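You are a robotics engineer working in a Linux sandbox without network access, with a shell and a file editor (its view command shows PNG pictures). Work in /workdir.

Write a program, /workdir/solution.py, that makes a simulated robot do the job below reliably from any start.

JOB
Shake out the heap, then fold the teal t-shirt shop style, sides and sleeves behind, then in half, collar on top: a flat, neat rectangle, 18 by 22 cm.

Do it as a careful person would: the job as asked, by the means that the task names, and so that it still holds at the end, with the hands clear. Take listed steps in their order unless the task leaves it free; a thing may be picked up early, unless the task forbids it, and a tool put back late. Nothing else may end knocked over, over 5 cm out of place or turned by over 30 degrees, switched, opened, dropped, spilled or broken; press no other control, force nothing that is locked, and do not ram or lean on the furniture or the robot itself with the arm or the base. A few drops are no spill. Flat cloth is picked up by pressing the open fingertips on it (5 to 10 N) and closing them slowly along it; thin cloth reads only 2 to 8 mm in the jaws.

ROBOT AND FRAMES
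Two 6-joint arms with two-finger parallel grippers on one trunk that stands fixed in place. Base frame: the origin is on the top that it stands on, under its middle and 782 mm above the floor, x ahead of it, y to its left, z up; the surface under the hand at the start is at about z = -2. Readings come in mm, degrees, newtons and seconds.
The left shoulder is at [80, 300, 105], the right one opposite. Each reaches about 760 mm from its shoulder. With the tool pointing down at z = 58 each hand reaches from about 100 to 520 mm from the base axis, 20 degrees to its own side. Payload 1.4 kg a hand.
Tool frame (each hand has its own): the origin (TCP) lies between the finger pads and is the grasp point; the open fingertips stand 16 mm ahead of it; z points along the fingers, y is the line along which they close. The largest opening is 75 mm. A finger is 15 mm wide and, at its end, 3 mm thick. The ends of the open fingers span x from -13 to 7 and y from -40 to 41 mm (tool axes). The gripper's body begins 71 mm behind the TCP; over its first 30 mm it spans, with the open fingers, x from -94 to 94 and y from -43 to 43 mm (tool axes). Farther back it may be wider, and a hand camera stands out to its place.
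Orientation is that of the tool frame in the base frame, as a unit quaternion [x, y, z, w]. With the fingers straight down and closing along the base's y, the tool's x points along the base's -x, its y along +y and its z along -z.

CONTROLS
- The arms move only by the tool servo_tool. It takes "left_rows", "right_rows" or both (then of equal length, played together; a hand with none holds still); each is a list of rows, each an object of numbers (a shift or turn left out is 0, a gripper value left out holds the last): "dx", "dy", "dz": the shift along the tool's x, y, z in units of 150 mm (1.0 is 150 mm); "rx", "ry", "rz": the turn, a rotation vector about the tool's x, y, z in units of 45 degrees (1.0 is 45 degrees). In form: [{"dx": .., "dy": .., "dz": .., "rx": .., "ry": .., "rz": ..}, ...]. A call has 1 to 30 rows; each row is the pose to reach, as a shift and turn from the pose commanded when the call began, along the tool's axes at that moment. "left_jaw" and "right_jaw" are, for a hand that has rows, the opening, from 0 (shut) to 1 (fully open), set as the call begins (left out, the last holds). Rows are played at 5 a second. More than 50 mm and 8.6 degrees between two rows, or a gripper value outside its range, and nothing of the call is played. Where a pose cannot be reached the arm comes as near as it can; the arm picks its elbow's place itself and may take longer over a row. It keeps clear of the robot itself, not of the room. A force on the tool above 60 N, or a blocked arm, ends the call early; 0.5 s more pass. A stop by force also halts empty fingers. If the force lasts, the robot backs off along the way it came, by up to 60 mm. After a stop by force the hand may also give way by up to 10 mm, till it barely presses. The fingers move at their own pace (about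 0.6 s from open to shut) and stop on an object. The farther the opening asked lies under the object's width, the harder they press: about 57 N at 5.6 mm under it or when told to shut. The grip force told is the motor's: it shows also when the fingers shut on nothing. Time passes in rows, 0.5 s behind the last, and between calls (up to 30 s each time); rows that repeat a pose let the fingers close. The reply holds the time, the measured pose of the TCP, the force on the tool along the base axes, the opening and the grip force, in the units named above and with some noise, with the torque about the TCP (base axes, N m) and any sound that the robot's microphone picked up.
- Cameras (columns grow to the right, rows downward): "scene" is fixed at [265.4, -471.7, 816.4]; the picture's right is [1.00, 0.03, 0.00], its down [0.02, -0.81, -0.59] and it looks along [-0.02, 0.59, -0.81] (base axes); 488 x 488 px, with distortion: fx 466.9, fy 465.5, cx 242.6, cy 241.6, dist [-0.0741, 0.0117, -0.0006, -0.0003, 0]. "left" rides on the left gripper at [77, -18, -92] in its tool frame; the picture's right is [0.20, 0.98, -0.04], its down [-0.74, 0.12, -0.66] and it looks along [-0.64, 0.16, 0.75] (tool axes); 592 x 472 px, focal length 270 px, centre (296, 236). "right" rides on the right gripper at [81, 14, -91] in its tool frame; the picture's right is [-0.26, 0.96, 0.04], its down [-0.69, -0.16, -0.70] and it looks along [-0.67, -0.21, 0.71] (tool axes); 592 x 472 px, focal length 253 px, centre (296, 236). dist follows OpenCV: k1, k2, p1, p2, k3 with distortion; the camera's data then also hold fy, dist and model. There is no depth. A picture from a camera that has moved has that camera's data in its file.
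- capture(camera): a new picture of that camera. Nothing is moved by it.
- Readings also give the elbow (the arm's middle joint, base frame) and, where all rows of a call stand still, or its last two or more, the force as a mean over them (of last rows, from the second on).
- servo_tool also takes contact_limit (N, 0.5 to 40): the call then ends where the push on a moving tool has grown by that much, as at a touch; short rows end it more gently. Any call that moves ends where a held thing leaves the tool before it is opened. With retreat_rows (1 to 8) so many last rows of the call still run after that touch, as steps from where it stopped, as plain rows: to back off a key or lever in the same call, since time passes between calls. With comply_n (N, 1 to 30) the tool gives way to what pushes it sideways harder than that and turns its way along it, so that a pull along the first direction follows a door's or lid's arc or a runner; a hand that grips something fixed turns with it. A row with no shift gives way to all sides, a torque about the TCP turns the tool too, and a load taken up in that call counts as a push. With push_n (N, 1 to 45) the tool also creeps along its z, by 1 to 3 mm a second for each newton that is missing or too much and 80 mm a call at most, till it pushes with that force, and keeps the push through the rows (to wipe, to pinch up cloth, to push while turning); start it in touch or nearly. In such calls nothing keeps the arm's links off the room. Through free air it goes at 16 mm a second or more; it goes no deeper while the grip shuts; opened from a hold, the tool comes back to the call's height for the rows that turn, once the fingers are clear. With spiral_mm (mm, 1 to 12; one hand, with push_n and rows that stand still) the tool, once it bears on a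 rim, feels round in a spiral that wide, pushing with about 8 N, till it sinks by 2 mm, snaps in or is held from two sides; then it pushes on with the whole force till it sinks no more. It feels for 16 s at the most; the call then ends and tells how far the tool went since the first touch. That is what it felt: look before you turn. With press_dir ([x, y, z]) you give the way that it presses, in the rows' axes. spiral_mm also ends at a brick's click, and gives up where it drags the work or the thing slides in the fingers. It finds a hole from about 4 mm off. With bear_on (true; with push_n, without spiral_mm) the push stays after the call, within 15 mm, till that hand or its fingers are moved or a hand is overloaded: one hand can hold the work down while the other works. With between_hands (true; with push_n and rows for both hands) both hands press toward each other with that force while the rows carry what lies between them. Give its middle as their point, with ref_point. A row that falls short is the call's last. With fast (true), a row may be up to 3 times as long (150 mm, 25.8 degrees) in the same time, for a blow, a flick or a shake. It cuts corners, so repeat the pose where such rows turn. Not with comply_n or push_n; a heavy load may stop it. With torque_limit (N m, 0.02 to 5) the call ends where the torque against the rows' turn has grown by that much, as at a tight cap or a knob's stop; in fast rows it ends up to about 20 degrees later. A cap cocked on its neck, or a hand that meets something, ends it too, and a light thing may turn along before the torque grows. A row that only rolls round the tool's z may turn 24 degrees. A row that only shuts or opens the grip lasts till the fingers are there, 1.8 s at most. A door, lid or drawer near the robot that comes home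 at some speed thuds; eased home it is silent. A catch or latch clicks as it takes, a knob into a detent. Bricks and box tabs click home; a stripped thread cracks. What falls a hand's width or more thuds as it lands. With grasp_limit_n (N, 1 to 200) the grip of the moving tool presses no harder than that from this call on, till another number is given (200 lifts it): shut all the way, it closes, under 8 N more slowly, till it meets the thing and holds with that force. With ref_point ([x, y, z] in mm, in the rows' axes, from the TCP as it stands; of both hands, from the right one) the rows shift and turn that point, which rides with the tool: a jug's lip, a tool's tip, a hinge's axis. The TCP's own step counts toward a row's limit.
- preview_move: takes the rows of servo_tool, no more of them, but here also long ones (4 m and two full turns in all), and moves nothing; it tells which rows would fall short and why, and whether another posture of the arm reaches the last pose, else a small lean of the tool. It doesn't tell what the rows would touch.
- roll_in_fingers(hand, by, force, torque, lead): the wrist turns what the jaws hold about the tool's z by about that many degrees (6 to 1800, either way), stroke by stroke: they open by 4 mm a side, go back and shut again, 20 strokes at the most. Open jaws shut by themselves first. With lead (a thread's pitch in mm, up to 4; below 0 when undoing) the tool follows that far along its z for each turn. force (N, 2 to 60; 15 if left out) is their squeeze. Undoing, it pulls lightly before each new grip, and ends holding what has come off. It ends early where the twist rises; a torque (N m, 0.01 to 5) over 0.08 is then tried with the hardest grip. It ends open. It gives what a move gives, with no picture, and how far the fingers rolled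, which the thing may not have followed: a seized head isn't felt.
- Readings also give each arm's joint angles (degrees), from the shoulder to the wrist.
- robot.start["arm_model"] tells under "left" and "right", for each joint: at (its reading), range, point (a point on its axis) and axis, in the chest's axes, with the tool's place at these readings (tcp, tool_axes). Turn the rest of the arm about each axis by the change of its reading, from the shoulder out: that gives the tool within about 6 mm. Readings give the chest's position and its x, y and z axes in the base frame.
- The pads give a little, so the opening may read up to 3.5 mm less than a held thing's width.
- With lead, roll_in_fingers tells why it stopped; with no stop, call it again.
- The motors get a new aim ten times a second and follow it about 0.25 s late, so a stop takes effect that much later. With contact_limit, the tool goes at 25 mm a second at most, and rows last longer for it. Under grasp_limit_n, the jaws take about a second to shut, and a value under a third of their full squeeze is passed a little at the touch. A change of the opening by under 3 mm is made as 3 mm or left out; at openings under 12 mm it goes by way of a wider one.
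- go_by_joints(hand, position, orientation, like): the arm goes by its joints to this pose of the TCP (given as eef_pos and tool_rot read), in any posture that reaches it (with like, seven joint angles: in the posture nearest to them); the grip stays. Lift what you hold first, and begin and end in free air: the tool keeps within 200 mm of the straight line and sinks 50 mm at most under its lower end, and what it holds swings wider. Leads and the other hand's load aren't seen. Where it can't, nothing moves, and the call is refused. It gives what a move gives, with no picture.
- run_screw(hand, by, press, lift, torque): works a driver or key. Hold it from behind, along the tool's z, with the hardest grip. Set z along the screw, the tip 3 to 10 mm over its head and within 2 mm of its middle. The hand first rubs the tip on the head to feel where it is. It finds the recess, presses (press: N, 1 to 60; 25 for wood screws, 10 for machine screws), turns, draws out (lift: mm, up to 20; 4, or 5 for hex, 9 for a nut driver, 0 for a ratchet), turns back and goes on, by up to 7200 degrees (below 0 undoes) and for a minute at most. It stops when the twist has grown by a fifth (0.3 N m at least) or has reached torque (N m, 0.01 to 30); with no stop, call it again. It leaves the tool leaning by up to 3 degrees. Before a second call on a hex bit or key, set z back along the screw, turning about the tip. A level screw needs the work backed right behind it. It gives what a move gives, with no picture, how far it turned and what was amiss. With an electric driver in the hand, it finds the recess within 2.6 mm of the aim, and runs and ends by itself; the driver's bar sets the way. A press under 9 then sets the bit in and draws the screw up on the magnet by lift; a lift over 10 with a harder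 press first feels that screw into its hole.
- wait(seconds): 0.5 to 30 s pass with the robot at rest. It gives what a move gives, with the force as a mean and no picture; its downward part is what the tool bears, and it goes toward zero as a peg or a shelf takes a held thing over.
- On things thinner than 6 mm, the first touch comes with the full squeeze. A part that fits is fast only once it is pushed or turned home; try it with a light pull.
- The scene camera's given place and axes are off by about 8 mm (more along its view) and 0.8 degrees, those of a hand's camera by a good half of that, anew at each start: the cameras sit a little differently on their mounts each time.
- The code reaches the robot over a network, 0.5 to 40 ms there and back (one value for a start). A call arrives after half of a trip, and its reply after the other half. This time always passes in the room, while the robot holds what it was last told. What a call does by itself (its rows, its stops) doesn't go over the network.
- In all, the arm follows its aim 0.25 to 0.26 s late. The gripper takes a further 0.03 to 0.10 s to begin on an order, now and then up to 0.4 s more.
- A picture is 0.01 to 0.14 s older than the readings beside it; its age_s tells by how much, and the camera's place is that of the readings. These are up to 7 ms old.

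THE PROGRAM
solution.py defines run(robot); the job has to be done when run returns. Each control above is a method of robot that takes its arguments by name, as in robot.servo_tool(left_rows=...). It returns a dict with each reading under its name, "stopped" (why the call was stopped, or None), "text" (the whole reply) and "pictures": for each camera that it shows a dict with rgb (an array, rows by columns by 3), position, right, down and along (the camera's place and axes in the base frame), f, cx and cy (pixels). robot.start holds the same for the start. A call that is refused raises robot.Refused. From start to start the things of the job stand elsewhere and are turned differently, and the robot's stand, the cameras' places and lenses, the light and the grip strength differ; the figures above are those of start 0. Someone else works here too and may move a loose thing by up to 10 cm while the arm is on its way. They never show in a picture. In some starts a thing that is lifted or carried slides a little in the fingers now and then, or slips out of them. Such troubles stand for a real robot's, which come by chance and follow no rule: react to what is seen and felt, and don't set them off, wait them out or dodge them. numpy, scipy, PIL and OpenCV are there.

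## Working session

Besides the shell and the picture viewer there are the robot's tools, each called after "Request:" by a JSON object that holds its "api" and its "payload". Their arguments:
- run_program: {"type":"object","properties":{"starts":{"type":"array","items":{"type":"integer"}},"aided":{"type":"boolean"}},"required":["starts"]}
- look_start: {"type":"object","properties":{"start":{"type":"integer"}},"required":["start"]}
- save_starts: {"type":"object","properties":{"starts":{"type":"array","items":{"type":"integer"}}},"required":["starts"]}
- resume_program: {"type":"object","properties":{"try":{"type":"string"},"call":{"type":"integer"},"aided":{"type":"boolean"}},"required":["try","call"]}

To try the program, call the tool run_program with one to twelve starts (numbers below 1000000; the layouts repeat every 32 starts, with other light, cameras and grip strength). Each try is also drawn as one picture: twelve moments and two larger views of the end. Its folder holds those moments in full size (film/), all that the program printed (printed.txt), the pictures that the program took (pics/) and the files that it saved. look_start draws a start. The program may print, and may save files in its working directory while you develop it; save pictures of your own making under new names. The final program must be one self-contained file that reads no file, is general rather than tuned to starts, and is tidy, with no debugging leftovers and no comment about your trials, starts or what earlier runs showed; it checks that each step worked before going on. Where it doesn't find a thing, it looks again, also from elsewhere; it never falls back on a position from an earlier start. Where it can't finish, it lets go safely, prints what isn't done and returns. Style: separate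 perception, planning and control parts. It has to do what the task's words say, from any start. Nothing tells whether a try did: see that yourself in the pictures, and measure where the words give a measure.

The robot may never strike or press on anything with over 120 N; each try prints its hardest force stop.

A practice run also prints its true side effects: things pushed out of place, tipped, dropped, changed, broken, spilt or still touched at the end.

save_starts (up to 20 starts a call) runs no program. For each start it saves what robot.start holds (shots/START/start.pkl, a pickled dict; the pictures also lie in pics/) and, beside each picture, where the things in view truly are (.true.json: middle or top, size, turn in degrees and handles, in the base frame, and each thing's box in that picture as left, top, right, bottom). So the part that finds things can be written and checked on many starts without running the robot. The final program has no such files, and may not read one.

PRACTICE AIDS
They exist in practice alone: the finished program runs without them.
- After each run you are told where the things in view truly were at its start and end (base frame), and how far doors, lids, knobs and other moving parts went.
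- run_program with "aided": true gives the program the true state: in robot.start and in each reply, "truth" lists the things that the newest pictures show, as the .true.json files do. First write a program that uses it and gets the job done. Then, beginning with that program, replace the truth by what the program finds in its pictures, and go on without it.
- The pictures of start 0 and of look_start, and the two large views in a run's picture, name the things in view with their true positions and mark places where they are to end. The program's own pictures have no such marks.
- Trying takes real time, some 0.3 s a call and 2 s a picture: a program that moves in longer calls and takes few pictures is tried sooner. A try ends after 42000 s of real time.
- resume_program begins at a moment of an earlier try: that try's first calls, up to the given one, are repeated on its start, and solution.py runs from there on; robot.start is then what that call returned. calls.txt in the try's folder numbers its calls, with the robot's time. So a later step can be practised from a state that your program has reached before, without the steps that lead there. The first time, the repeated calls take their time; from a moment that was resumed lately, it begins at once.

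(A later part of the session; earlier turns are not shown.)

View /workdir/view/m.jpg

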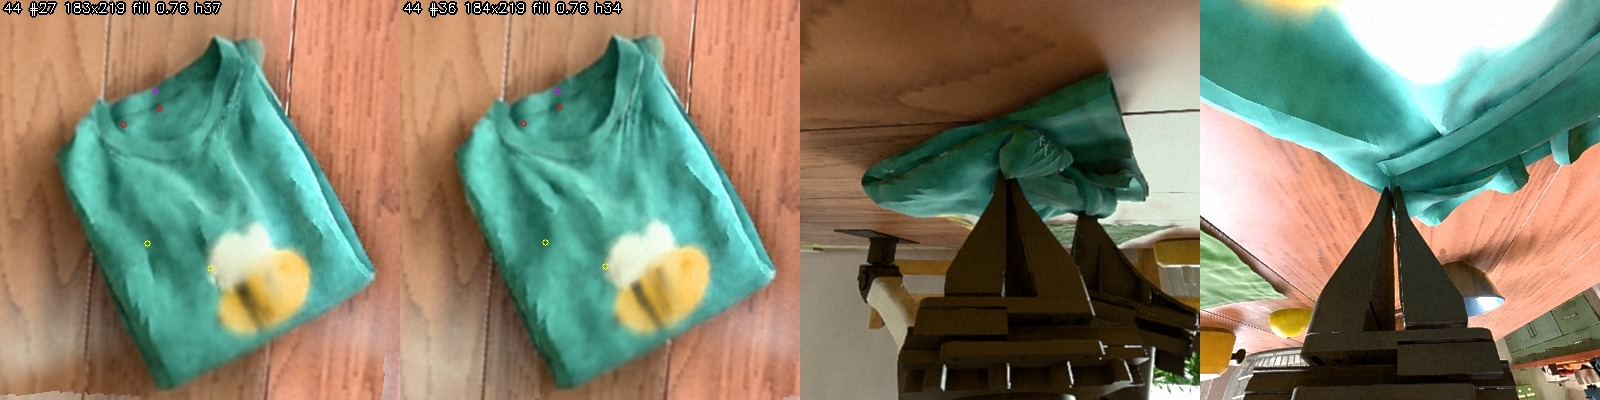

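```bash
cd /workdir && ls && ls src dev && wc -l src/* && cat build.sh && cat dev/halve.py && cat dev/mkhalve.sh
```

```text
__pycache__
build.sh
dev
pics
runs
shots
solution.py
src
start0
view
dev:
after.sh
afterhalve.sh
calib0.py
calib1.py
caps.py
chain.py
ctl0.py
e.py
ed.py
exp1.py
exp2.py
exp3.py
exp4.py
exp5.py
exp6.py
fake.py
feas.py
feas2.py
feas3.py
fit.py
folds.py
grips.py
halve.py
height.py
info.py
kin.py
layouts.pkl
lib.py
logjob.py
looks.py
mkhalve.sh
mkset.py
model.py
mont.py
outcomes.py
pinches.py
probe1.py
probe2.py
probe3.py
probe4.py
probe5.py
replay.py
res.py
sc.py
set.pkl
sheet.py
show.py
simplan.py
skills.py
sleeves.py
smoke.py
smoke2.py
smoke3.py
src_v018
src_v030
src_v032
sum.sh
t.py
t1.py
t10.py
t11.py
t12.py
t13.py
t14.py
t15.py
t2.py
t3.py
t4.py
t5.py
t6.py
t7.py
t8.py
t9.py
useset.py
vcat.py
why.py
whylay.py
wrap.py
zoom.py

src:
00_head.py
10_arm.py
20_camera.py
25_cloth.py
30_motion.py
32_grips.py
35_places.py
38_choice.py
39_folds.py
40_control.py
45_skills.py
50_job.py
   26 src/00_head.py
  145 src/10_arm.py
  203 src/20_camera.py
  270 src/25_cloth.py
  175 src/30_motion.py
   58 src/32_grips.py
  174 src/35_places.py
  162 src/38_choice.py
  170 src/39_folds.py
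  125 src/40_control.py
  153 src/45_skills.py
   86 src/50_job.py
 1747 total
#!/bin/bash
# usage: build.sh [extra file]  -> development build;  build.sh final -> tidy build
cd /workdir
if [ "$1" = final ]; then cat src/*.py > solution.py; else cat src/*.py "$@" dev/wrap.py > solution.py; fi
cat src/*.py > dev/lib.py
python3 -m py_compile solution.py


# ---------------- experiment: the last fold ----------------
def halve_gesture(F, phi, slack, inset=10, spread=3, landing=18, arch=0.6, use=29):
    layout, hemward = F.layout, -F.layout.axes[1]
    u, v = layout.local(F.cloth.outline).T
    hem, top = (F.cloth.outline @ hemward)[[np.argmin(np.abs(u) + np.abs(v)), np.argmax(v)]]
    collar_end, hem_end = (np.array([side * F.match.crease_at(side, at) for side in (1, -1)]) for at in (375, 35))
    tracks = []
    for side in (1, -1):
        out = side * layout.axes[0]
        closing = np.cos(np.radians(phi)) * hemward - np.sin(np.radians(phi)) * out
        corner = F.cloth.outline[np.argmax(side * u * 1.3 + v)]
        taken = corner + inset * unit(0.6 * hemward - out)
        start = taken + spread * out
        travel = hem + top - 2 * taken @ hemward - use
        end = start + travel * hemward + (hem_end.mean() - collar_end.mean()) * layout.axes[0]
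        tracks.append(Track(arc(taken, start, end, arch, landing), closing, slack))
    return Gesture("halve", tracks)
#!/bin/bash
# mkhalve.sh RUN HEADING 'gesture expr' 'exit angle' 'exit list' opening
cd /workdir; cp dev/halve.py dev/e.py; cat >> dev/e.py <<E


def run(robot):
    rig = Rig(robot)
    rig.calibration.values = np.array($(python3 -c "import numpy as np; print(np.load('runs/$1/cal.npy').round(6).tolist())"))
    rig.space = Space(rig.calibration)
    job = Job(rig); _STATE['stroke'] = True
    F = Folder(rig.space, Match(job._look(), np.radians($2), (1, -1)), 0)
    s = Stroke.plan(rig.space, F.ground, $3)
    a = np.radians($4)
    s.exit = [{h: s._station(-1, far * (-np.cos(a) * F.layout.axes[1] + SIDE[h] * np.sin(a) * F.layout.axes[0]), dict.fromkeys(HANDS, -up))[h] for h in HANDS} for far, up in $5]
    print('PLAN HALVE', _fg(s.grips), *[p[-1] for p in s.paths.values()])
    job.handler.pinch(F.cloth, s.grips, NARROW)
    st = s.stations()
    rig.move(*st); rig.view('left'); rig.view('right')
    rig.set_jaws(dict.fromkeys(HANDS, $6 / JAW_SPAN))
    rig.move(*s.exit)
    _STATE['stroke'] = True; Packet(job._look())
    job.handler.pat(F.pats()); Packet(job._look())
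E
./build.sh dev/logjob.py dev/e.py
```

```bash
cd /workdir && cat src/39_folds.py src/50_job.py
```

```text
# ======================================================================================================
# Planning: folds
# ======================================================================================================

HEM_GRIP = np.array([153.0, 20.0])
# Places of the two hands, in the pattern, where they pinch and where they pass in a side's fold and in the last one.
SIDE_FOLD = np.array([(HEM_GRIP + (15, 0), CUFF_HIGH)]), np.array([((40, 20), (-30, 306))])
HALF_FOLD = np.array([((95, 465), (-95, 465))]), np.array([((72, 50), (-72, 50))])
PACKET_EDGE = evenly(np.array([(-CREASE, 0), (CREASE, 0), (CREASE, FOLDED_LENGTH), (-CREASE, FOLDED_LENGTH)]), 60)
Gesture = collections.namedtuple("Gesture", "name tracks side", defaults=[0])


def reach_cost(ground, layouts, fold, side=1):
    """How hard it is for the hands to get to the places of a fold."""
    stages = [(images, points * (side, 1)) for images, places in zip((ground.pinch, ground.passing), fold) for points in places]
    return np.min([np.max([ground.pair(images, points[::order], layouts) for images, points in stages], 0)
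                   for order in (1, -1)], 0)


def folding_cost(ground, folded=(), layouts=GRID):
    """How badly layouts suit the next fold and, with less weight, those after it.

    Both hands can get at either side of a shirt that lies aslant, so its hem should point toward the roomy side.
    """
    sides = np.sort([reach_cost(ground, layouts, SIDE_FOLD, side) for side in (1, -1) if side not in folded], 0)
    first, *later = *sides, reach_cost(ground, layouts, HALF_FOLD)
    shape, slant = shape_with(folded)[::10], np.degrees(wrap(layouts.hemward)) * ground.roomy_side
    return (jointly(first, ground.worst(ground.lying, shape, layouts)) + 0.4 * np.sqrt(sum(later))
            + 0.2 * ground.covered(shape, layouts) + 0.5 * ground.covered(PACKET_EDGE, layouts)
            + excess(np.abs(slant - 42), 12, 25))


def arc(taken, start, end, arch, landing):
    """The path that draws pinched cloth out to `start` and carries it over to `end`."""
    share = np.linspace(0, 1, 19)
    places = start + np.outer(1 - np.cos(share * np.pi), end - start) / 2
    heights = 8 + (landing - 8) * share + arch * norm(end - start) / 2 * np.sin(share * np.pi)
    return np.vstack([waypoints([taken], 10), waypoints(places, heights)])


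class Stroke:
    """A gesture with its grips: the hands take the lying cloth, move along paths, and slip off it."""

    # Ways off the cloth, as (onward, up).
    SLIP, WIPE = ((8, 1), (20, 8), (22, 60)), ((8, 0), (20, 0), (32, 2), (38, 12), (38, 60))

    def __init__(self, space, gesture, grips, tracks):
        self.space, self.name, self.side, self.grips = space, gesture.name, gesture.side, grips
        self.paths = {hand: track.path for hand, track in tracks.items()}
        path = gesture.tracks[0].path
        self.length, onward = len(path), unit(path[-1, :2] - path[-2, :2]) * (self.name != "slide")
        self.exit = [self._station(-1, further * onward, dict.fromkeys(HANDS, -rise))
                     for further, rise in (self.WIPE if self.name == "halve" else self.SLIP)]

    def stations(self, depths=dict.fromkeys(HANDS, 0.0)):
        return [self._station(k, (0, 0), depths) for k in range(self.length)]

    def _station(self, k, shift, depths):
        return {hand: self.space.along(hand, self.grips[hand], path[k] + np.r_[shift, -depths[hand], 0])
                for hand, path in self.paths.items()}

    @classmethod
    def plan(cls, space, ground, gesture):
        """The stroke that makes a gesture, or None where the arms cannot."""
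        if min(sample(ground.to_standing, track.path).min() for track in gesture.tracks) < 50:
            return None
        for tracks in assignments(gesture.tracks):
            for grips in itertools.islice(grip_choices(space, ground, tracks), 15):
                with contextlib.suppress(Setback):
                    stroke, above = cls(space, gesture, grips, tracks), {**PARKED, **space.stations(grips, HOVER)}
                    if space.is_clear(above, space.route(above, [space.stations(grips, -8)] + stroke.stations() + stroke.exit)):
                        return stroke
        return None


class Folder:
    """Plans the strokes that fold a shirt which lies flat and face down. `misses` counts the strokes that just failed."""

    # Cloth that the crease and the pinch use up, at the hem, the sleeve and the collar.
    HEM_USE, SLEEVE_USE, COLLAR_USE = 28.0, 48.0, 29.0
    THICK_PLACES = np.array([(45, 100), (-45, 100), (-45, 170), (45, 170)])

    def __init__(self, space, match, misses=0):
        self.space, self.match, self.misses = space, match, misses
        self.cloth, self.layout, self.ground = match.cloth, match.layout, Ground(match.cloth)

    def next_stroke(self):
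        """The next step of the folding, or a slide to where it can be made, or None."""
        sides = sorted({1, -1} - set(self.match.folded), key=lambda side: reach_cost(self.ground, self.layout, SIDE_FOLD, side))
        gestures = list(map(self._fold_side, sides)) or [self._fold_in_half()]
        return self._first(gestures if self.misses != 2 else []) or self._first(
            slide for slide, target in self._slides() if self._first(self._moved(each, target) for each in gestures))

    def pats(self):
        """Poses in which the backs of one hand's fingers lie flat on the thick places of the folded shirt."""
        places = self.layout.place(self.THICK_PLACES)
        hand = min(HANDS, key=lambda hand: abs(norm(places.mean(0) - NOMINAL[hand].base[:2]) - 500))
        facings = [self.space.outward(hand, xy) for xy in places]
        return [{hand: Grip(xy + 35 * bearing(facing), tool_axes(facing, np.pi / 4))} for xy, facing in zip(places, facings)]

    def _first(self, gestures):
        return next(filter(None, (Stroke.plan(self.space, self.ground, gesture) for gesture in gestures)), None)

    def _bite(self, edge, inward, depth):
        return edge + (depth + 5 * min(self.misses, 2)) * inward

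    def _fold_side(self, side):
        """Folds a side in by hem corner and sleeve, so that its crease runs parallel to the other side's."""
        layout, match = self.layout, self.match
        inward, creases = -side * layout.axes[0], np.full(2, CREASE)
        if match.folded:
            opposite = layout.scale * np.array([match.crease_at(-side, length) for length in (90, 300)])
            creases = np.clip(2 * CREASE - opposite, CREASE - 15, CREASE + 10)
        hem, cuff = match.edge_at((HEM_GRIP + (17, 0)) * (side, 1)), match.cuff_corner(side)
        sleeve = match.edge_at((290 * side, 310)) if cuff is None else cuff
        drawn_out = sleeve - 5 * inward if cuff is None else layout.place(CUFF_HIGH * (side, 1))
        hem_flap, sleeve_flap = (layout.middle - [hem, drawn_out]) @ inward - creases
        taken = self._bite(hem, inward, 5)
        paths = (arc(taken, taken - 4 * inward, 2 * hem - taken + (2 * hem_flap - self.HEM_USE) * inward, 1.1, 10),
                 arc(self._bite(sleeve, self.cloth.inward(sleeve), 8), drawn_out,
                     drawn_out + (2 * sleeve_flap - self.SLEEVE_USE) * inward, 0.8, 14))
        return Gesture("side", [Track(path, inward) for path in paths], side)

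    def _fold_in_half(self):
        """Carries the collar end over to the hem."""
        layout, hemward = self.layout, -self.layout.axes[1]
        u, v = layout.local(self.cloth.outline).T
        hem, top = (self.cloth.outline @ hemward)[[np.argmin(np.abs(u) + np.abs(v)), np.argmax(v)]]
        collar_end, hem_end = (np.array([side * self.match.crease_at(side, at) for side in (1, -1)]) for at in (375, 35))
        half = np.clip(np.ptp(collar_end) / 2 - 20, 60, 70)
        tracks = []
        for side in (1, -1):
            edge = self.cloth.outline[np.argmin(np.abs(u - collar_end.mean() - side * half) + 1e3 * (v < 300))]
            taken = self._bite(edge, hemward, 9)
            start = taken + 3 * side * layout.axes[0]
            travel = hem + top - 2 * taken @ hemward - self.COLLAR_USE
            end = start + travel * hemward + (hem_end.mean() - collar_end.mean()) * layout.axes[0]
            tracks.append(Track(arc(taken, start, end, 0.6, 18), hemward, 45))
        return Gesture("halve", tracks)

    def _moved(self, gesture, target):
        """A gesture as it would be if the shirt lay at another layout."""
        turn = self.layout.axes.T @ target.axes
        return gesture._replace(tracks=[
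            track._replace(path=np.c_[target.middle + (track.path[:, :2] - self.layout.middle) @ turn, track.path[:, 2:]],
                           closing=track.closing @ turn) for track in gesture.tracks])

    def _slides(self):
        """Gestures that press on the leading edge and draw the shirt along the table, with where it lies then."""
        layout, folded = self.layout, self.match.folded
        left, right = (side * (55 if side in folded else 126) for side in (1, -1))
        corners = np.array([(left, 35), (left, 365), (right, 365), (right, 35), (left, 35)])
        edges = [corners[k:k + 2] for k in range(4)] if len(folded) < 2 else [corners[:2] * (0, 1)]
        need, options = folding_cost(self.ground, folded), []
        for edge in edges:
            outward = -across(unit((edge[1] - edge[0]) @ layout.axes))
            starts = np.array(sorted(layout.place(edge), key=lambda xy: -xy[1]))
            points = PATTERN_MIDDLE + (starts - layout.middle) @ layout.axes.T
            costs = jointly(need, self.ground.pair(self.ground.pinch, points))
            for start, point in zip(starts, points):
                shift = GRID.place(point) - start
                costs = costs + norm(shift) / 1200 + (len(folded) < 2) * excess(0.7 * norm(shift) - shift @ outward, 0, 25)
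            options += [(cost, (starts, points, target)) for cost, target in best_layouts(costs)
                        if cost < 2.5 and abs(wrap(target.hemward - layout.hemward)) < np.radians(32)]
        for starts, points, target in cheapest(options, 8):
            yaws = np.linspace(0, wrap(target.hemward - layout.hemward), 12)
            yield Gesture("slide", [Track(waypoints(np.linspace(start, end, len(yaws)), 0, yaws), layout.axes[1])
                                    for start, end in zip(starts, target.place(points))]), target


# ======================================================================================================
# The job
# ======================================================================================================

class Job:
    """Spreads and folds the shirt. It is looked at after every step, and spread anew where a fold went wrong."""

    MOST_MOVES, MOST_STROKES = 22, 14
    # For each attempt: by how many mm the shirt may be out of shape.
    TOLERANCES = (16, 18, 22, 28, 40)

    def __init__(self, rig):
        self.rig, self.space, self.handler = rig, rig.space, Handler(rig)

    def _attempt(self, action, *arguments):
        """Tells whether an action went through, and what it returned; after a setback the hands are freed."""
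        try:
            return True, action(*arguments)
        except Setback as setback:
            print("Setback:", setback)
            self.handler.recover()
            return False, None

    def _look(self):
        for _ in range(3):
            seen, cloth = self._attempt(self.rig.look)
            if seen:
                return cloth
        raise Setback("the shirt cannot be found")

    def spread(self, tolerance):
        """Shakes the shirt out and lays it down till it lies flat and face down where it can be folded."""
        history, last_held, failures = [], (), 0
        for count in range(self.MOST_MOVES):
            spreader = Spreader(self.space, self._look(), history, last_held)
            match = spreader.match
            if (match.is_open and not match.face_up and max(match.flaw(), match.sleeve_flaw()) < tolerance + max(count - 8, 0)
                    and folding_cost(spreader.ground, (), match.layout) < 4 and Folder(self.space, match).next_stroke()):
                return match
            moves = list(itertools.islice(spreader.moves(), max(failures, 1)))
            if not moves:
                raise Setback("the shirt lies out of reach")
            done, held = self._attempt(self.handler.carry_out, match.cloth, moves[-1])
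            failures = 0 if done else failures + 1
            if done:
                history, last_held = history + [moves[-1].name], held
        raise Setback("the shirt could not be spread flat")

    def fold(self, match, tolerance):
        """Folds sides and sleeves in and the shirt in half. Returns the packet, or None where a step spoilt the shape."""
        misses = 0
        for _ in range(self.MOST_STROKES):
            folder = Folder(self.space, match, misses)
            stroke = folder.next_stroke()
            if stroke is None:
                break
            done, _ = self._attempt(self.handler.stroke, match.cloth, stroke)
            misses, cloth = 0 if done else misses + 1, self._look()
            if stroke.name == "halve" and cloth.area < 0.8 * match.cloth.area:
                self._attempt(self.handler.pat, folder.pats())
                return Packet(self._look())
            outcomes = [match.folded] + ([match.folded + (stroke.side,)] if stroke.name == "side" else [])
            match = min((Match(cloth, match.layout.hemward, folded) for folded in outcomes), key=Match.flaw)
            if match.flaw() > tolerance + 8:
                break
        return None

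    def do(self):
        for tolerance in self.TOLERANCES:
            packet = self.fold(self.spread(tolerance), tolerance)
            if packet and packet.is_neat(tolerance):
                print(f"The shirt is folded, {packet.width:.0f} by {packet.length:.0f} mm, with the collar on top.")
                return
        raise Setback("the shirt is not folded neatly")


def run(robot):
    rig = Rig(robot)
    try:
        rig.calibrate()
        Job(rig).do()
    except Setback as setback:
        print("The job is not done:", setback)
        with contextlib.suppress(Setback):
            Handler(rig).recover()
            rig.travel(PARKED)
```

```bash
cd /workdir && cat src/45_skills.py src/32_grips.py
```

```text
class Handler:
    """Handles cloth: pinches, lifts, shakes, lays and lets go."""

    PINCH_FORCE, SLIDE_FORCE, TAUT_LAG = 11.0, 6.0, 6.0

    def __init__(self, rig):
        self.rig, self.space = rig, rig.space

    def check_held(self, hands):
        if not all(self.rig.holds(hand) for hand in hands):
            raise Setback("the cloth is not in the fingers")

    def check_unmoved(self, cloth, hand, xy):
        """Compares a close view of a grip's surroundings with the footprint that the grip was planned on."""
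        rgb, seen = self.rig.view(hand).on_plane(self.space.table + 4)
        near = seen & (np.hypot(MAP_X - xy[0], MAP_Y - xy[1]) < 90)
        wrong = np.where(is_teal(rgb), ~grow(cloth.mask | cloth.others, 35), grow(cloth.teal, -18))
        if np.sum(wrong & near) > 0.12 * near.sum():
            raise Setback("the shirt has been moved")

    def press(self, cloth, grips, opening, force):
        """Presses the open fingers on the cloth. Returns how far under the table each hand is commanded for it."""
        rig = self.rig
        depths, touching = dict.fromkeys(grips, force - 7), self.space.stations(grips, 0)

        def pressed():
            return {hand: self.space.shifted(hand, q, -depths[hand] * UP) for hand, q in touching.items()}

        above = self.space.stations(grips, HOVER if cloth.area > 0.3 * PATTERN_AREA else HOVER + 40)
        rig.travel({**PARKED, **above}, dict.fromkeys(grips, opening / JAW_SPAN))
        for hand, grip in grips.items():
            self.check_unmoved(cloth, hand, grip.xy)
        rig.move(*(self.space.stations(grips, height + 7 - force) for height in (39, 24, 15, 7)), pressed())
        for _ in range(3):
            missing = {hand: force - rig.reading[hand + "_wrist_force"][2] for hand in grips}
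            if max(missing.values()) < 0:
                break
            depths = {hand: depths[hand] + np.clip((missing[hand] + 3) / 2.5, 0, 5) for hand in grips}
            rig.play([{**rig.joints, **pressed()}])
        return depths

    def pinch(self, cloth, grips, opening):
        self.press(cloth, grips, opening, self.PINCH_FORCE)
        self.rig.set_jaws(dict.fromkeys(grips, 0.0))
        self.rig.move(self.space.stations(grips, 0), self.space.stations(grips, 10))
        self.check_held(grips)

    def withdraw(self, hands, away=(0, 0)):
        """Lifts open hands off the cloth; they draw back toward their own sides where it is narrow."""
        rig, space = self.rig, self.space
        for back in (0, 20, 45):
            with contextlib.suppress(Setback):
                homeward = {hand: back * unit((300, 180 * SIDE[hand]) - rig.place(hand)[:2]) for hand in hands}
                return rig.move(*({hand: space.shifted(hand, rig.joints[hand], np.r_[away + share * homeward[hand], rise])
                                   for hand in hands} for share, rise in ((0.2, 12), (1, HOVER))))
        raise Setback("the hands cannot be lifted")

    def let_go(self, hands, away=(0, 0), opening=38):
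        places = [self.rig.place(hand)[:2] for hand in hands]
        self.rig.set_jaws(dict.fromkeys(hands, opening / JAW_SPAN))
        with contextlib.suppress(Setback):
            self.withdraw(hands, away)
        return places

    def carry_out(self, cloth, move):
        """Makes a move that spreads the shirt. Returns the places at which the hands let go."""
        self.pinch(cloth, move.grips, WIDE)
        if len(move.grips) == 2:
            return self.spread(Hold(self.space, move.grips, cloth.middle), move.lays)
        self.rig.move(self.space.stations(move.grips, 60))
        return self.draw_out(*move.grips)

    def draw_out(self, hand):
        """Lifts the shirt by one place till it hangs, and lays it across the table."""
        rig = self.rig
        rig.travel({OTHER[hand]: PARKED[OTHER[hand]]})
        for reach in (150, 125, 100, 75):
            way = [(np.array([280.0, SIDE[hand] * y]), height) for y, height in
                   ((100, 330), (50 - reach, 500), (-reach, 410), (30, 190), (200, 50), (230, 25))]
            rows = self.space.route(rig.joints, [{hand: self.space.over(hand, xy, tool_axes(self.space.outward(hand, xy)), height)}
                                                 for xy, height in way])
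            if self.space.is_clear(rig.joints, rows):
                break
        rig.follow(rows)
        self.check_held([hand])
        return self.let_go([hand], opening=50)

    def stretch(self, hold, lay):
        """Draws the hands apart till the cloth between them is straight."""
        def pull():
            return self.rig.lag("right")[1] - self.rig.lag("left")[1]

        while pull() < self.TAUT_LAG and hold.widen(lay):
            self.rig.move(hold.aloft(lay))
            self.check_held(HANDS)
        hold.span -= 14 + max(pull(), 0)

    def spread(self, hold, lays):
        """Lifts the shirt with both hands, stretches and shakes it, and lays it down."""
        rig = self.rig
        rig.move(*hold.lifting(lays[0]))
        self.check_held(HANDS)
        self.stretch(hold, lays[0])
        rig.move(*hold.shaking(lays[0]), pace=3)
        self.check_held(HANDS)
        for hold.span, lay in itertools.product(hold.span - np.array([0, 30, 70, 120]), lays):
            way = hold.way_down(lay)
            if way:
                lead, rows, swings = way
                rig.follow(self.space.route(rig.joints, [hold.aloft(lay)]) + lead)
                rig.pause(2.0 if swings else 1.0)
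                rig.follow(rows, fast=swings)
                return self.let_go(HANDS, 12 * lay.way)
        raise Setback("there is no room to lay the shirt down")

    def stroke(self, cloth, stroke):
        """Makes one stroke of the folding."""
        rig = self.rig
        if stroke.name == "slide":
            rig.move(*stroke.stations(self.press(cloth, stroke.grips, NARROW, self.SLIDE_FORCE)))
        else:
            self.pinch(cloth, stroke.grips, NARROW)
            rig.move(*stroke.stations())
            self.check_held(stroke.grips)
            rig.set_jaws(dict.fromkeys(stroke.grips, 22 / JAW_SPAN))
        rig.move(*stroke.exit)

    def pat(self, poses):
        """Presses the folded shirt flat."""
        self.rig.travel({**PARKED, **self.space.stations(poses[0], 90)}, dict.fromkeys(poses[0], WIDE / JAW_SPAN))
        self.rig.move(*(self.space.stations(pose, height) for pose in poses for height in (70, 45, 30, 20, 13, 9, 9, 30, 70)))

    def recover(self):
        """Lowers whatever is held to the table, lets go and lifts both hands clear."""
        rig = self.rig
        holding = [hand for hand in HANDS if rig.holds(hand)]
        with contextlib.suppress(Setback):
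            if len(holding) == 1 and rig.place(*holding)[2] > 150:
                self.draw_out(*holding)
        for height in (50, 150):
            lifted = {hand: Grip(np.clip(rig.place(hand)[:2], (260, -120), (330, 120)), rig.pose(hand)[1])
                      for hand in HANDS if rig.holds(hand) and rig.place(hand)[2] > height + 60}
            with contextlib.suppress(Setback):
                if lifted:
                    rig.move({**PARKED, **self.space.stations(lifted, height)} if len(lifted) == len(holding)
                             else self.space.stations(lifted, height))
        rig.set_jaws(dict.fromkeys(HANDS, 0.6))
        for hand in HANDS:
            with contextlib.suppress(Setback):
                if rig.place(hand)[2] < 100:
                    self.withdraw([hand])


# ======================================================================================================
# Planning: grips
# ======================================================================================================

MOST_TURN, MOST_TWIST = np.radians(97), np.radians(45)
NARROW, WIDE, EASY_REACH = 26.0, 44.0, 360.0
# What a hand is to do: its path, the line along which its jaws should close, by how many degrees they may
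# miss that line, and how far they open.
Track = collections.namedtuple("Track", "path closing slack opening", defaults=[90, NARROW])


def waypoints(places, heights, yaws=0.0):
    """Rows of a path: the fingertips' place, their height over the table, and the hand's turn."""
    return np.c_[places, np.broadcast_to(heights, len(places)), np.broadcast_to(yaws, len(places))]


def is_uncrossed(tracks):
    return abs(wrap(heading(tracks["left"].path[0] - tracks["right"].path[0]) - np.pi / 2)) < MOST_TURN


def assignments(tracks):
    """The ways to give one or two tracks to the hands, the more natural one first."""
    tracks = sorted(tracks, key=lambda track: -track.path[0, 1])
    if len(tracks) == 1:
        reach = {hand: norm(tracks[0].path[:, :2] - NOMINAL[hand].base[:2]) for hand in HANDS}
        return [{hand: tracks[0]} for hand in sorted(HANDS, key=lambda hand: np.abs(reach[hand] - EASY_REACH).max())]
    return filter(is_uncrossed, (dict(zip(HANDS, order)) for order in (tracks, tracks[::-1])))


def grips_for(space, ground, hand, track):
    """Grips at the start of a track, with costs that grow where the hand has to twist on the way."""
    for cost, grip in space.pinches(hand, track.path[0, :2], track.closing, track.slack):
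        if ground.is_bare(grip.xy + np.outer([-0.5, 0.5], grip.axes[:2, 1]) * track.opening):
            with contextlib.suppress(Setback):
                reached = space.arms[hand].pose(space.along(hand, grip, track.path[-1]))[1]
                twist = turn_between(reached, rz(track.path[-1, 3]) @ grip.axes)
                if twist < MOST_TWIST:
                    yield cost + 2 * twist, grip


def grip_choices(space, ground, tracks):
    """Grips for the hands in `tracks` with which the arms keep apart along their paths, best first."""
    @functools.cache
    def sweep(hand, k):
        grip, path = options[hand][k][1], tracks[hand].path
        with contextlib.suppress(Setback):
            return [space.arms[hand].balls(space.along(hand, grip, point))
                    for point in (path[-1], np.r_[grip.xy, HOVER, 0], *path[:-1:5])]
        return None

    options = {hand: list(grips_for(space, ground, hand, track)) for hand, track in tracks.items()}
    costs = functools.reduce(np.add.outer, (np.array([cost for cost, _ in found]) for found in options.values()))
    for choice in zip(*np.unravel_index(np.argsort(costs, None), costs.shape)) if costs.size else ():
        sweeps = list(map(sweep, tracks, choice))
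        if all(sweeps) and (len(sweeps) == 1 or all(gap_between(a, b) > ARM_GAP + 3 for a, b in zip(*sweeps))):
            yield {hand: options[hand][k][1] for hand, k in zip(tracks, choice)}
```

```bash
cd /workdir && cat src/00_head.py src/25_cloth.py
```

```text
"""Shakes out a heaped t-shirt and folds it shop style with two arms.

Parts: geometry and arm model, perception, planning, control, and the job's steps.
Lengths are mm in the base frame and angles radians, unless a name says otherwise.
"""
import collections
import contextlib
import functools
import itertools

import cv2
import numpy as np
from scipy import ndimage
from scipy.spatial import cKDTree
from scipy.spatial.transform import Rotation

HANDS = ("left", "right")
SIDE = {"left": 1.0, "right": -1.0}
OTHER = {"left": "right", "right": "left"}
UP = np.array([0.0, 0.0, 1.0])


class Setback(Exception):
    """A step did not work; the shirt has to be looked at anew."""


# ======================================================================================================
# Perception: the shirt on the table
# ======================================================================================================

def tints(rgb):
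    """Logarithmic green-over-red and blue-over-green of a picture."""
    level = np.log(np.asarray(rgb, np.float32) + 8)
    return level[..., 1] - level[..., 0], level[..., 2] - level[..., 1]


def is_teal(rgb):
    green, blue = tints(rgb)
    return (green > 0.14) & (blue > -0.55 * green - 0.02) & (blue < 0.7 * green)


def is_foreign(rgb):
    """Colours that the wooden table does not have."""
    green, blue = tints(rgb)
    return (green > 0.1) | (green + blue > 0.35)


def is_robot(rgb):
    green, blue = tints(rgb)
    return (np.abs(green) < 0.13) & (np.abs(blue) < 0.15) & (rgb.mean(-1) < 105)


def largest_part(mask):
    count, labels, stats, _ = cv2.connectedComponentsWithStats(mask.astype(np.uint8))
    return labels == 1 + np.argmax(stats[1:, cv2.CC_STAT_AREA]) if count > 1 else np.zeros_like(mask, bool)


def evenly(polygon, spacing=4.0):
    """Evenly spaced places round a polygon."""
    edge = np.vstack([polygon, polygon[:1]])
    way = np.r_[0, np.cumsum(norm(np.diff(edge, axis=0)))]
    at = np.linspace(0, way[-1], max(int(way[-1] / spacing), 8), endpoint=False)
    return np.c_[np.interp(at, way, edge[:, 0]), np.interp(at, way, edge[:, 1])]


def outline_of(mask):
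    """The outer edge of a map mask, anticlockwise seen from above."""
    contours, _ = cv2.findContours(mask.astype(np.uint8), cv2.RETR_EXTERNAL, cv2.CHAIN_APPROX_NONE)
    return evenly(ndimage.gaussian_filter1d(cell_to_xy(max(contours, key=len)[:, 0]), 1.5, axis=0, mode="wrap"))


def sample(image, xy):
    cells = np.round(xy_to_cell(xy)).astype(int)
    return image[np.clip(cells[..., 1], 0, MAP_SHAPE[0] - 1), np.clip(cells[..., 0], 0, MAP_SHAPE[1] - 1)]


def normals_of(outline, reach=3):
    """Outward directions along an anticlockwise outline."""
    along = np.roll(outline, -reach, 0) - np.roll(outline, reach, 0)
    return np.c_[along[:, 1], -along[:, 0]] / np.maximum(norm(along), 1e-9)[:, None]


def distance_to(mask):
    return CELL * np.minimum(cv2.distanceTransform((~mask).astype(np.uint8), cv2.DIST_L2, 5), 500)


def paint(polygon):
    return cv2.fillPoly(np.zeros(MAP_SHAPE, np.uint8), [np.round(8 * xy_to_cell(polygon)).astype(np.int32)], 1, shift=3) > 0


class Cloth:
    """The shirt's footprint on the table, merged from several views, and the other things round it."""

    def __init__(self, views, table, earlier=None):
        self.views = views
        self.layers = [(rgb, seen & ~is_robot(rgb)) for rgb, seen in (view.on_plane(table + 4) for view in views)]
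        self.looks = sum(seen.astype(int) for _, seen in self.layers)
        self.teal = largest_part(grow(grow(self._agreed(is_teal, 2), 4), -4))
        self.mask = ndimage.binary_fill_holes(self.teal)
        self.print_area = self.unteal_area(self.mask)
        self.others = np.where(grow(self.mask, 12), earlier is not None and earlier.others, self._agreed(is_foreign, 8))
        self.standing = self.others & self._agreed(lambda rgb: tints(rgb)[1] > 0.1, 6)
        self.area = self.mask.sum() * CELL ** 2
        if self.area > 0:
            self.middle = np.array([MAP_X[self.mask].mean(), MAP_Y[self.mask].mean()], float)
            self.outline = outline_of(self.mask)
            self.normals = normals_of(self.outline)

    def _agreed(self, test, least):
        votes = sum((test(rgb) & seen).astype(int) for rgb, seen in self.layers)
        return grow(grow(votes > 0.6 * self.looks, -least), least)

    def unteal_area(self, within):
        return np.sum(grow(within & ~self.teal & (self.looks > 0), -4)) * CELL ** 2

    def fully_seen(self):
        return self.area > 0 and np.mean(sample(self.looks, self.outline + 12 * self.normals) < 2) < 0.03

    def ends(self):
        """The two places on the edge that lie farthest apart."""
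        apart = norm(self.outline[:, None] - self.outline)
        return self.outline[list(np.unravel_index(apart.argmax(), apart.shape))]

    def inward(self, xy, radius=45.0):
        """The direction from a place on the edge into the cloth."""
        near = self.mask & (np.hypot(MAP_X - xy[0], MAP_Y - xy[1]) < radius)
        return unit(np.array([MAP_X[near].mean(), MAP_Y[near].mean()]) - xy if near.any() else self.middle - xy)

    def corners(self, radius=40.0):
        """Places where the edge juts out, each with the angle that the cloth fills round it."""
        kernel = disc(radius).astype(np.float32)
        filled = 2 * np.pi * sample(cv2.filter2D(self.mask.astype(np.float32), -1, kernel / kernel.sum()), self.outline)
        filled = ndimage.gaussian_filter1d(filled, 1.0, mode="wrap")
        sharpest = (filled == ndimage.minimum_filter1d(filled, 19, mode="wrap")) & (filled < np.radians(160))
        return list(zip(self.outline[sharpest], filled[sharpest]))

    def edge_near(self, xy):
        return self.outline[norm(self.outline - xy).argmin()]


# Half of the flat shirt, as (across, from the hem up); the other half is its mirror image.
HEM_CORNER, ARMPIT, CUFF_LOW, CUFF_HIGH, SHOULDER_END, NECK_SIDE, NECK = HALF_SHIRT = np.array(
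    [[156.0, 0], [156, 250], [193, 231], [245, 306], [153, 377], [53, 430], [0, 419]])
SLEEVE_ROOT = np.array([185.0, 348.0])
OTHER_SIDE = np.array([-1.0, 1.0])
PATTERN = np.vstack([HALF_SHIRT, HALF_SHIRT[-2::-1] * OTHER_SIDE])
PATTERN_AREA = cv2.contourArea(PATTERN.astype(np.float32))
PATTERN_MIDDLE = np.array([0.0, 215.0])
PATTERN_EDGE = evenly(PATTERN)
FOLDED_WIDTH, FOLDED_LENGTH = 180.0, 220.0
CREASE = FOLDED_WIDTH / 2 - 2


def shape_with(folded):
    """The pattern's edge when the given sides (1, -1) are folded in."""
    low, high = (side * CREASE if side in folded else side * np.inf for side in (-1, 1))
    return evenly(np.c_[np.clip(PATTERN_EDGE[:, 0], low, high), PATTERN_EDGE[:, 1]])


class Layout:
    """Where the flat pattern lies: its middle, the heading from collar to hem, and its size; or an array of such."""

    def __init__(self, middle, hemward, scale=1.0):
        self.middle, self.hemward, self.scale = np.asarray(middle, float), hemward, scale
        self.axes = np.stack([across(bearing(hemward)).T, -bearing(hemward).T], -2)

    def place(self, points):
        return self.middle + self.scale * (np.asarray(points, float) - PATTERN_MIDDLE) @ self.axes

    def local(self, xy):
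        return PATTERN_MIDDLE + (xy - self.middle) @ self.axes.T / self.scale


class Match:
    """The layout of the pattern that best explains a footprint, and how well it does.

    With `hemward`, the shirt is known to lie at about that heading, with the sides in `folded` folded in.
    """

    def __init__(self, cloth, hemward=None, folded=()):
        self.cloth, self.folded = cloth, folded
        self.shape = shape_with(folded)
        self.normals = normals_of(self.shape, 2)
        self.layout = max(map(self._refine, self._guesses(hemward)), key=self._score)
        self.inside = paint(self.layout.place(self.shape))
        self.cover = np.sum(self.inside & cloth.mask) / self.inside.sum()
        self.spill = np.sum(cloth.mask & ~grow(self.inside, 8)) / self.inside.sum()
        self.on_edge = self._agreement(self.layout) > 0.5
        self.is_open = self.cover > 0.62 and self.on_edge.mean() > 0.33
        self.face_up = cloth.print_area > 400

    def follows(self, a, b):
        """The share of the pattern's edge from corner a to corner b along which the cloth's edge runs."""
        return self.on_edge[norm(self.shape - a) + norm(self.shape - b) < norm(a - b) + 0.1].mean()

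    def hem_shows(self):
        sides = [self.follows(HEM_CORNER * (side, 1), ARMPIT * (side, 1)) for side in (1, -1)]
        return self.cover > 0.42 and self.spill < 0.06 and self.follows(-HEM_CORNER, HEM_CORNER) > 0.6 and min(sides) > 0.3

    def hem_is_neat(self):
        return self.on_edge[self.shape[:, 1] < 120].mean() > 0.92

    def edge_at(self, point, is_corner=False):
        """The place on the cloth's edge that stands for a point of the pattern."""
        xy = self.layout.place(point)
        return self.cloth.edge_near(xy + 40 * is_corner * unit(xy - self.layout.middle))

    def flaw(self):
        """How far the cloth falls short of the shape or juts out of it, leaving out sleeves that are yet to be folded."""
        def counts(points):
            u, v = points.T
            return np.isin(np.sign(u), self.folded) | (np.abs(u) < 110) | (v < 170)

        jut = sample(distance_to(self.inside), self.cloth.outline[counts(self.layout.local(self.cloth.outline))])
        return max(np.percentile(self._shortfall(self.shape[counts(self.shape)]), 96), np.percentile(jut, 98))

    def sleeve_flaw(self):
        """How far the sleeves fall short of showing beside the shoulders."""
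        return self._shortfall(np.array([SLEEVE_ROOT, SLEEVE_ROOT * OTHER_SIDE])).max()

    def _shortfall(self, points):
        return sample(distance_to(self.cloth.mask), self.layout.place(points))

    def cuff_corner(self, side):
        """The upper corner of a cuff, or None where the sleeve is doubled over."""
        for tip, angle in self.cloth.corners():
            point = self.layout.local(tip)
            if norm(point - CUFF_HIGH * (side, 1)) < 55 and point[1] > 278 and angle < np.radians(130):
                return tip
        return None

    def crease_at(self, side, length):
        """How far a folded side's edge truly lies from the middle line, at so many mm from the hem."""
        u, v = self.layout.local(self.cloth.outline).T
        on_crease = (side * self.cloth.normals @ self.layout.axes[0] > 0.7) & (np.abs(v - length) < 25)
        return np.median(side * u[on_crease]) if on_crease.any() else CREASE

    def _guesses(self, about_heading, count=12, step=8.0):
        outline, normals = self.cloth.outline[::2] - self.cloth.middle, self.cloth.normals[::2]
        headings = np.radians(range(0, 360, 4)) if about_heading is None else about_heading + np.radians(range(-40, 41, 4))
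        bins = np.arange(-240, 241, step)
        peaks = []
        for hemward in headings:
            trial = Layout((0, 0), hemward)
            i, j = np.nonzero(normals @ (self.normals[::2] @ trial.axes).T > np.cos(np.radians(15)))
            shifts = outline[i] - trial.place(self.shape[::2])[j]
            votes = cv2.GaussianBlur(np.histogram2d(*shifts.T, bins=(bins, bins))[0], (0, 0), 1.2)
            _, top, _, cell = cv2.minMaxLoc(votes.T)
            peaks.append((top, Layout(self.cloth.middle + bins[list(cell)] + step / 2, hemward)))
        tops = np.array([top for top, _ in peaks])
        best = np.flatnonzero(tops == ndimage.maximum_filter1d(tops, 3, mode="wrap"))
        return [peaks[k][1] for k in best[np.argsort(-tops[best])][:count]]

    def _pairs(self, layout):
        """For each place on the pattern's edge: the offset to the cloth's edge, and how alike they run."""
        edge, normals = layout.place(self.shape), self.normals @ layout.axes
        nearest = cKDTree(self.cloth.outline).query(edge)[1]
        alike = np.clip((np.sum(normals * self.cloth.normals[nearest], 1) - 0.8) / 0.15, 0, 1)
        return edge, normals, self.cloth.outline[nearest] - edge, alike

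    def _refine(self, layout):
        for tolerance in (20, 14, 10, 7, 7):
            edge, normals, offset, alike = self._pairs(layout)
            arm = edge - layout.middle
            jacobian = np.c_[normals, arm[:, 0] * normals[:, 1] - arm[:, 1] * normals[:, 0], np.sum(arm * normals, 1)]
            weighted = jacobian.T * alike * np.exp(-0.5 * (norm(offset) / tolerance) ** 2)
            prior = np.array([0.5, 0.5, 1e4, 1e6])
            change = np.linalg.solve(weighted @ jacobian + np.diag(prior),
                                     weighted @ np.sum(offset * normals, 1) + prior * [0, 0, 0, 1 - layout.scale])
            layout = Layout(layout.middle + change[:2], layout.hemward + change[2],
                            np.clip(layout.scale + change[3], 0.93, 1.07))
        return layout

    def _agreement(self, layout):
        _, _, offset, alike = self._pairs(layout)
        return alike * np.exp(-0.5 * (norm(offset) / 10) ** 2)

    def _score(self, layout):
        spill = np.sum(self.cloth.mask & ~paint(layout.place(self.shape))) * CELL ** 2
        return self._agreement(layout).mean() - (0.5 if self.folded else 2) * spill / PATTERN_AREA


class Packet:
    """Measures of the folded shirt."""

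    def __init__(self, cloth):
        hull = cv2.convexHull(cloth.outline.astype(np.float32))
        self.width, self.length = sorted(cv2.minAreaRect(hull)[1])
        self.fill = cv2.contourArea(hull) / (self.width * self.length)
        self.front_shows = cloth.unteal_area(grow(paint(hull[:, 0]), -20)) > 600

    def is_neat(self, tolerance):
        return (max(abs(self.width - FOLDED_WIDTH), abs(self.length - FOLDED_LENGTH)) < tolerance
                and self.fill > 0.85 and self.front_shows)
```

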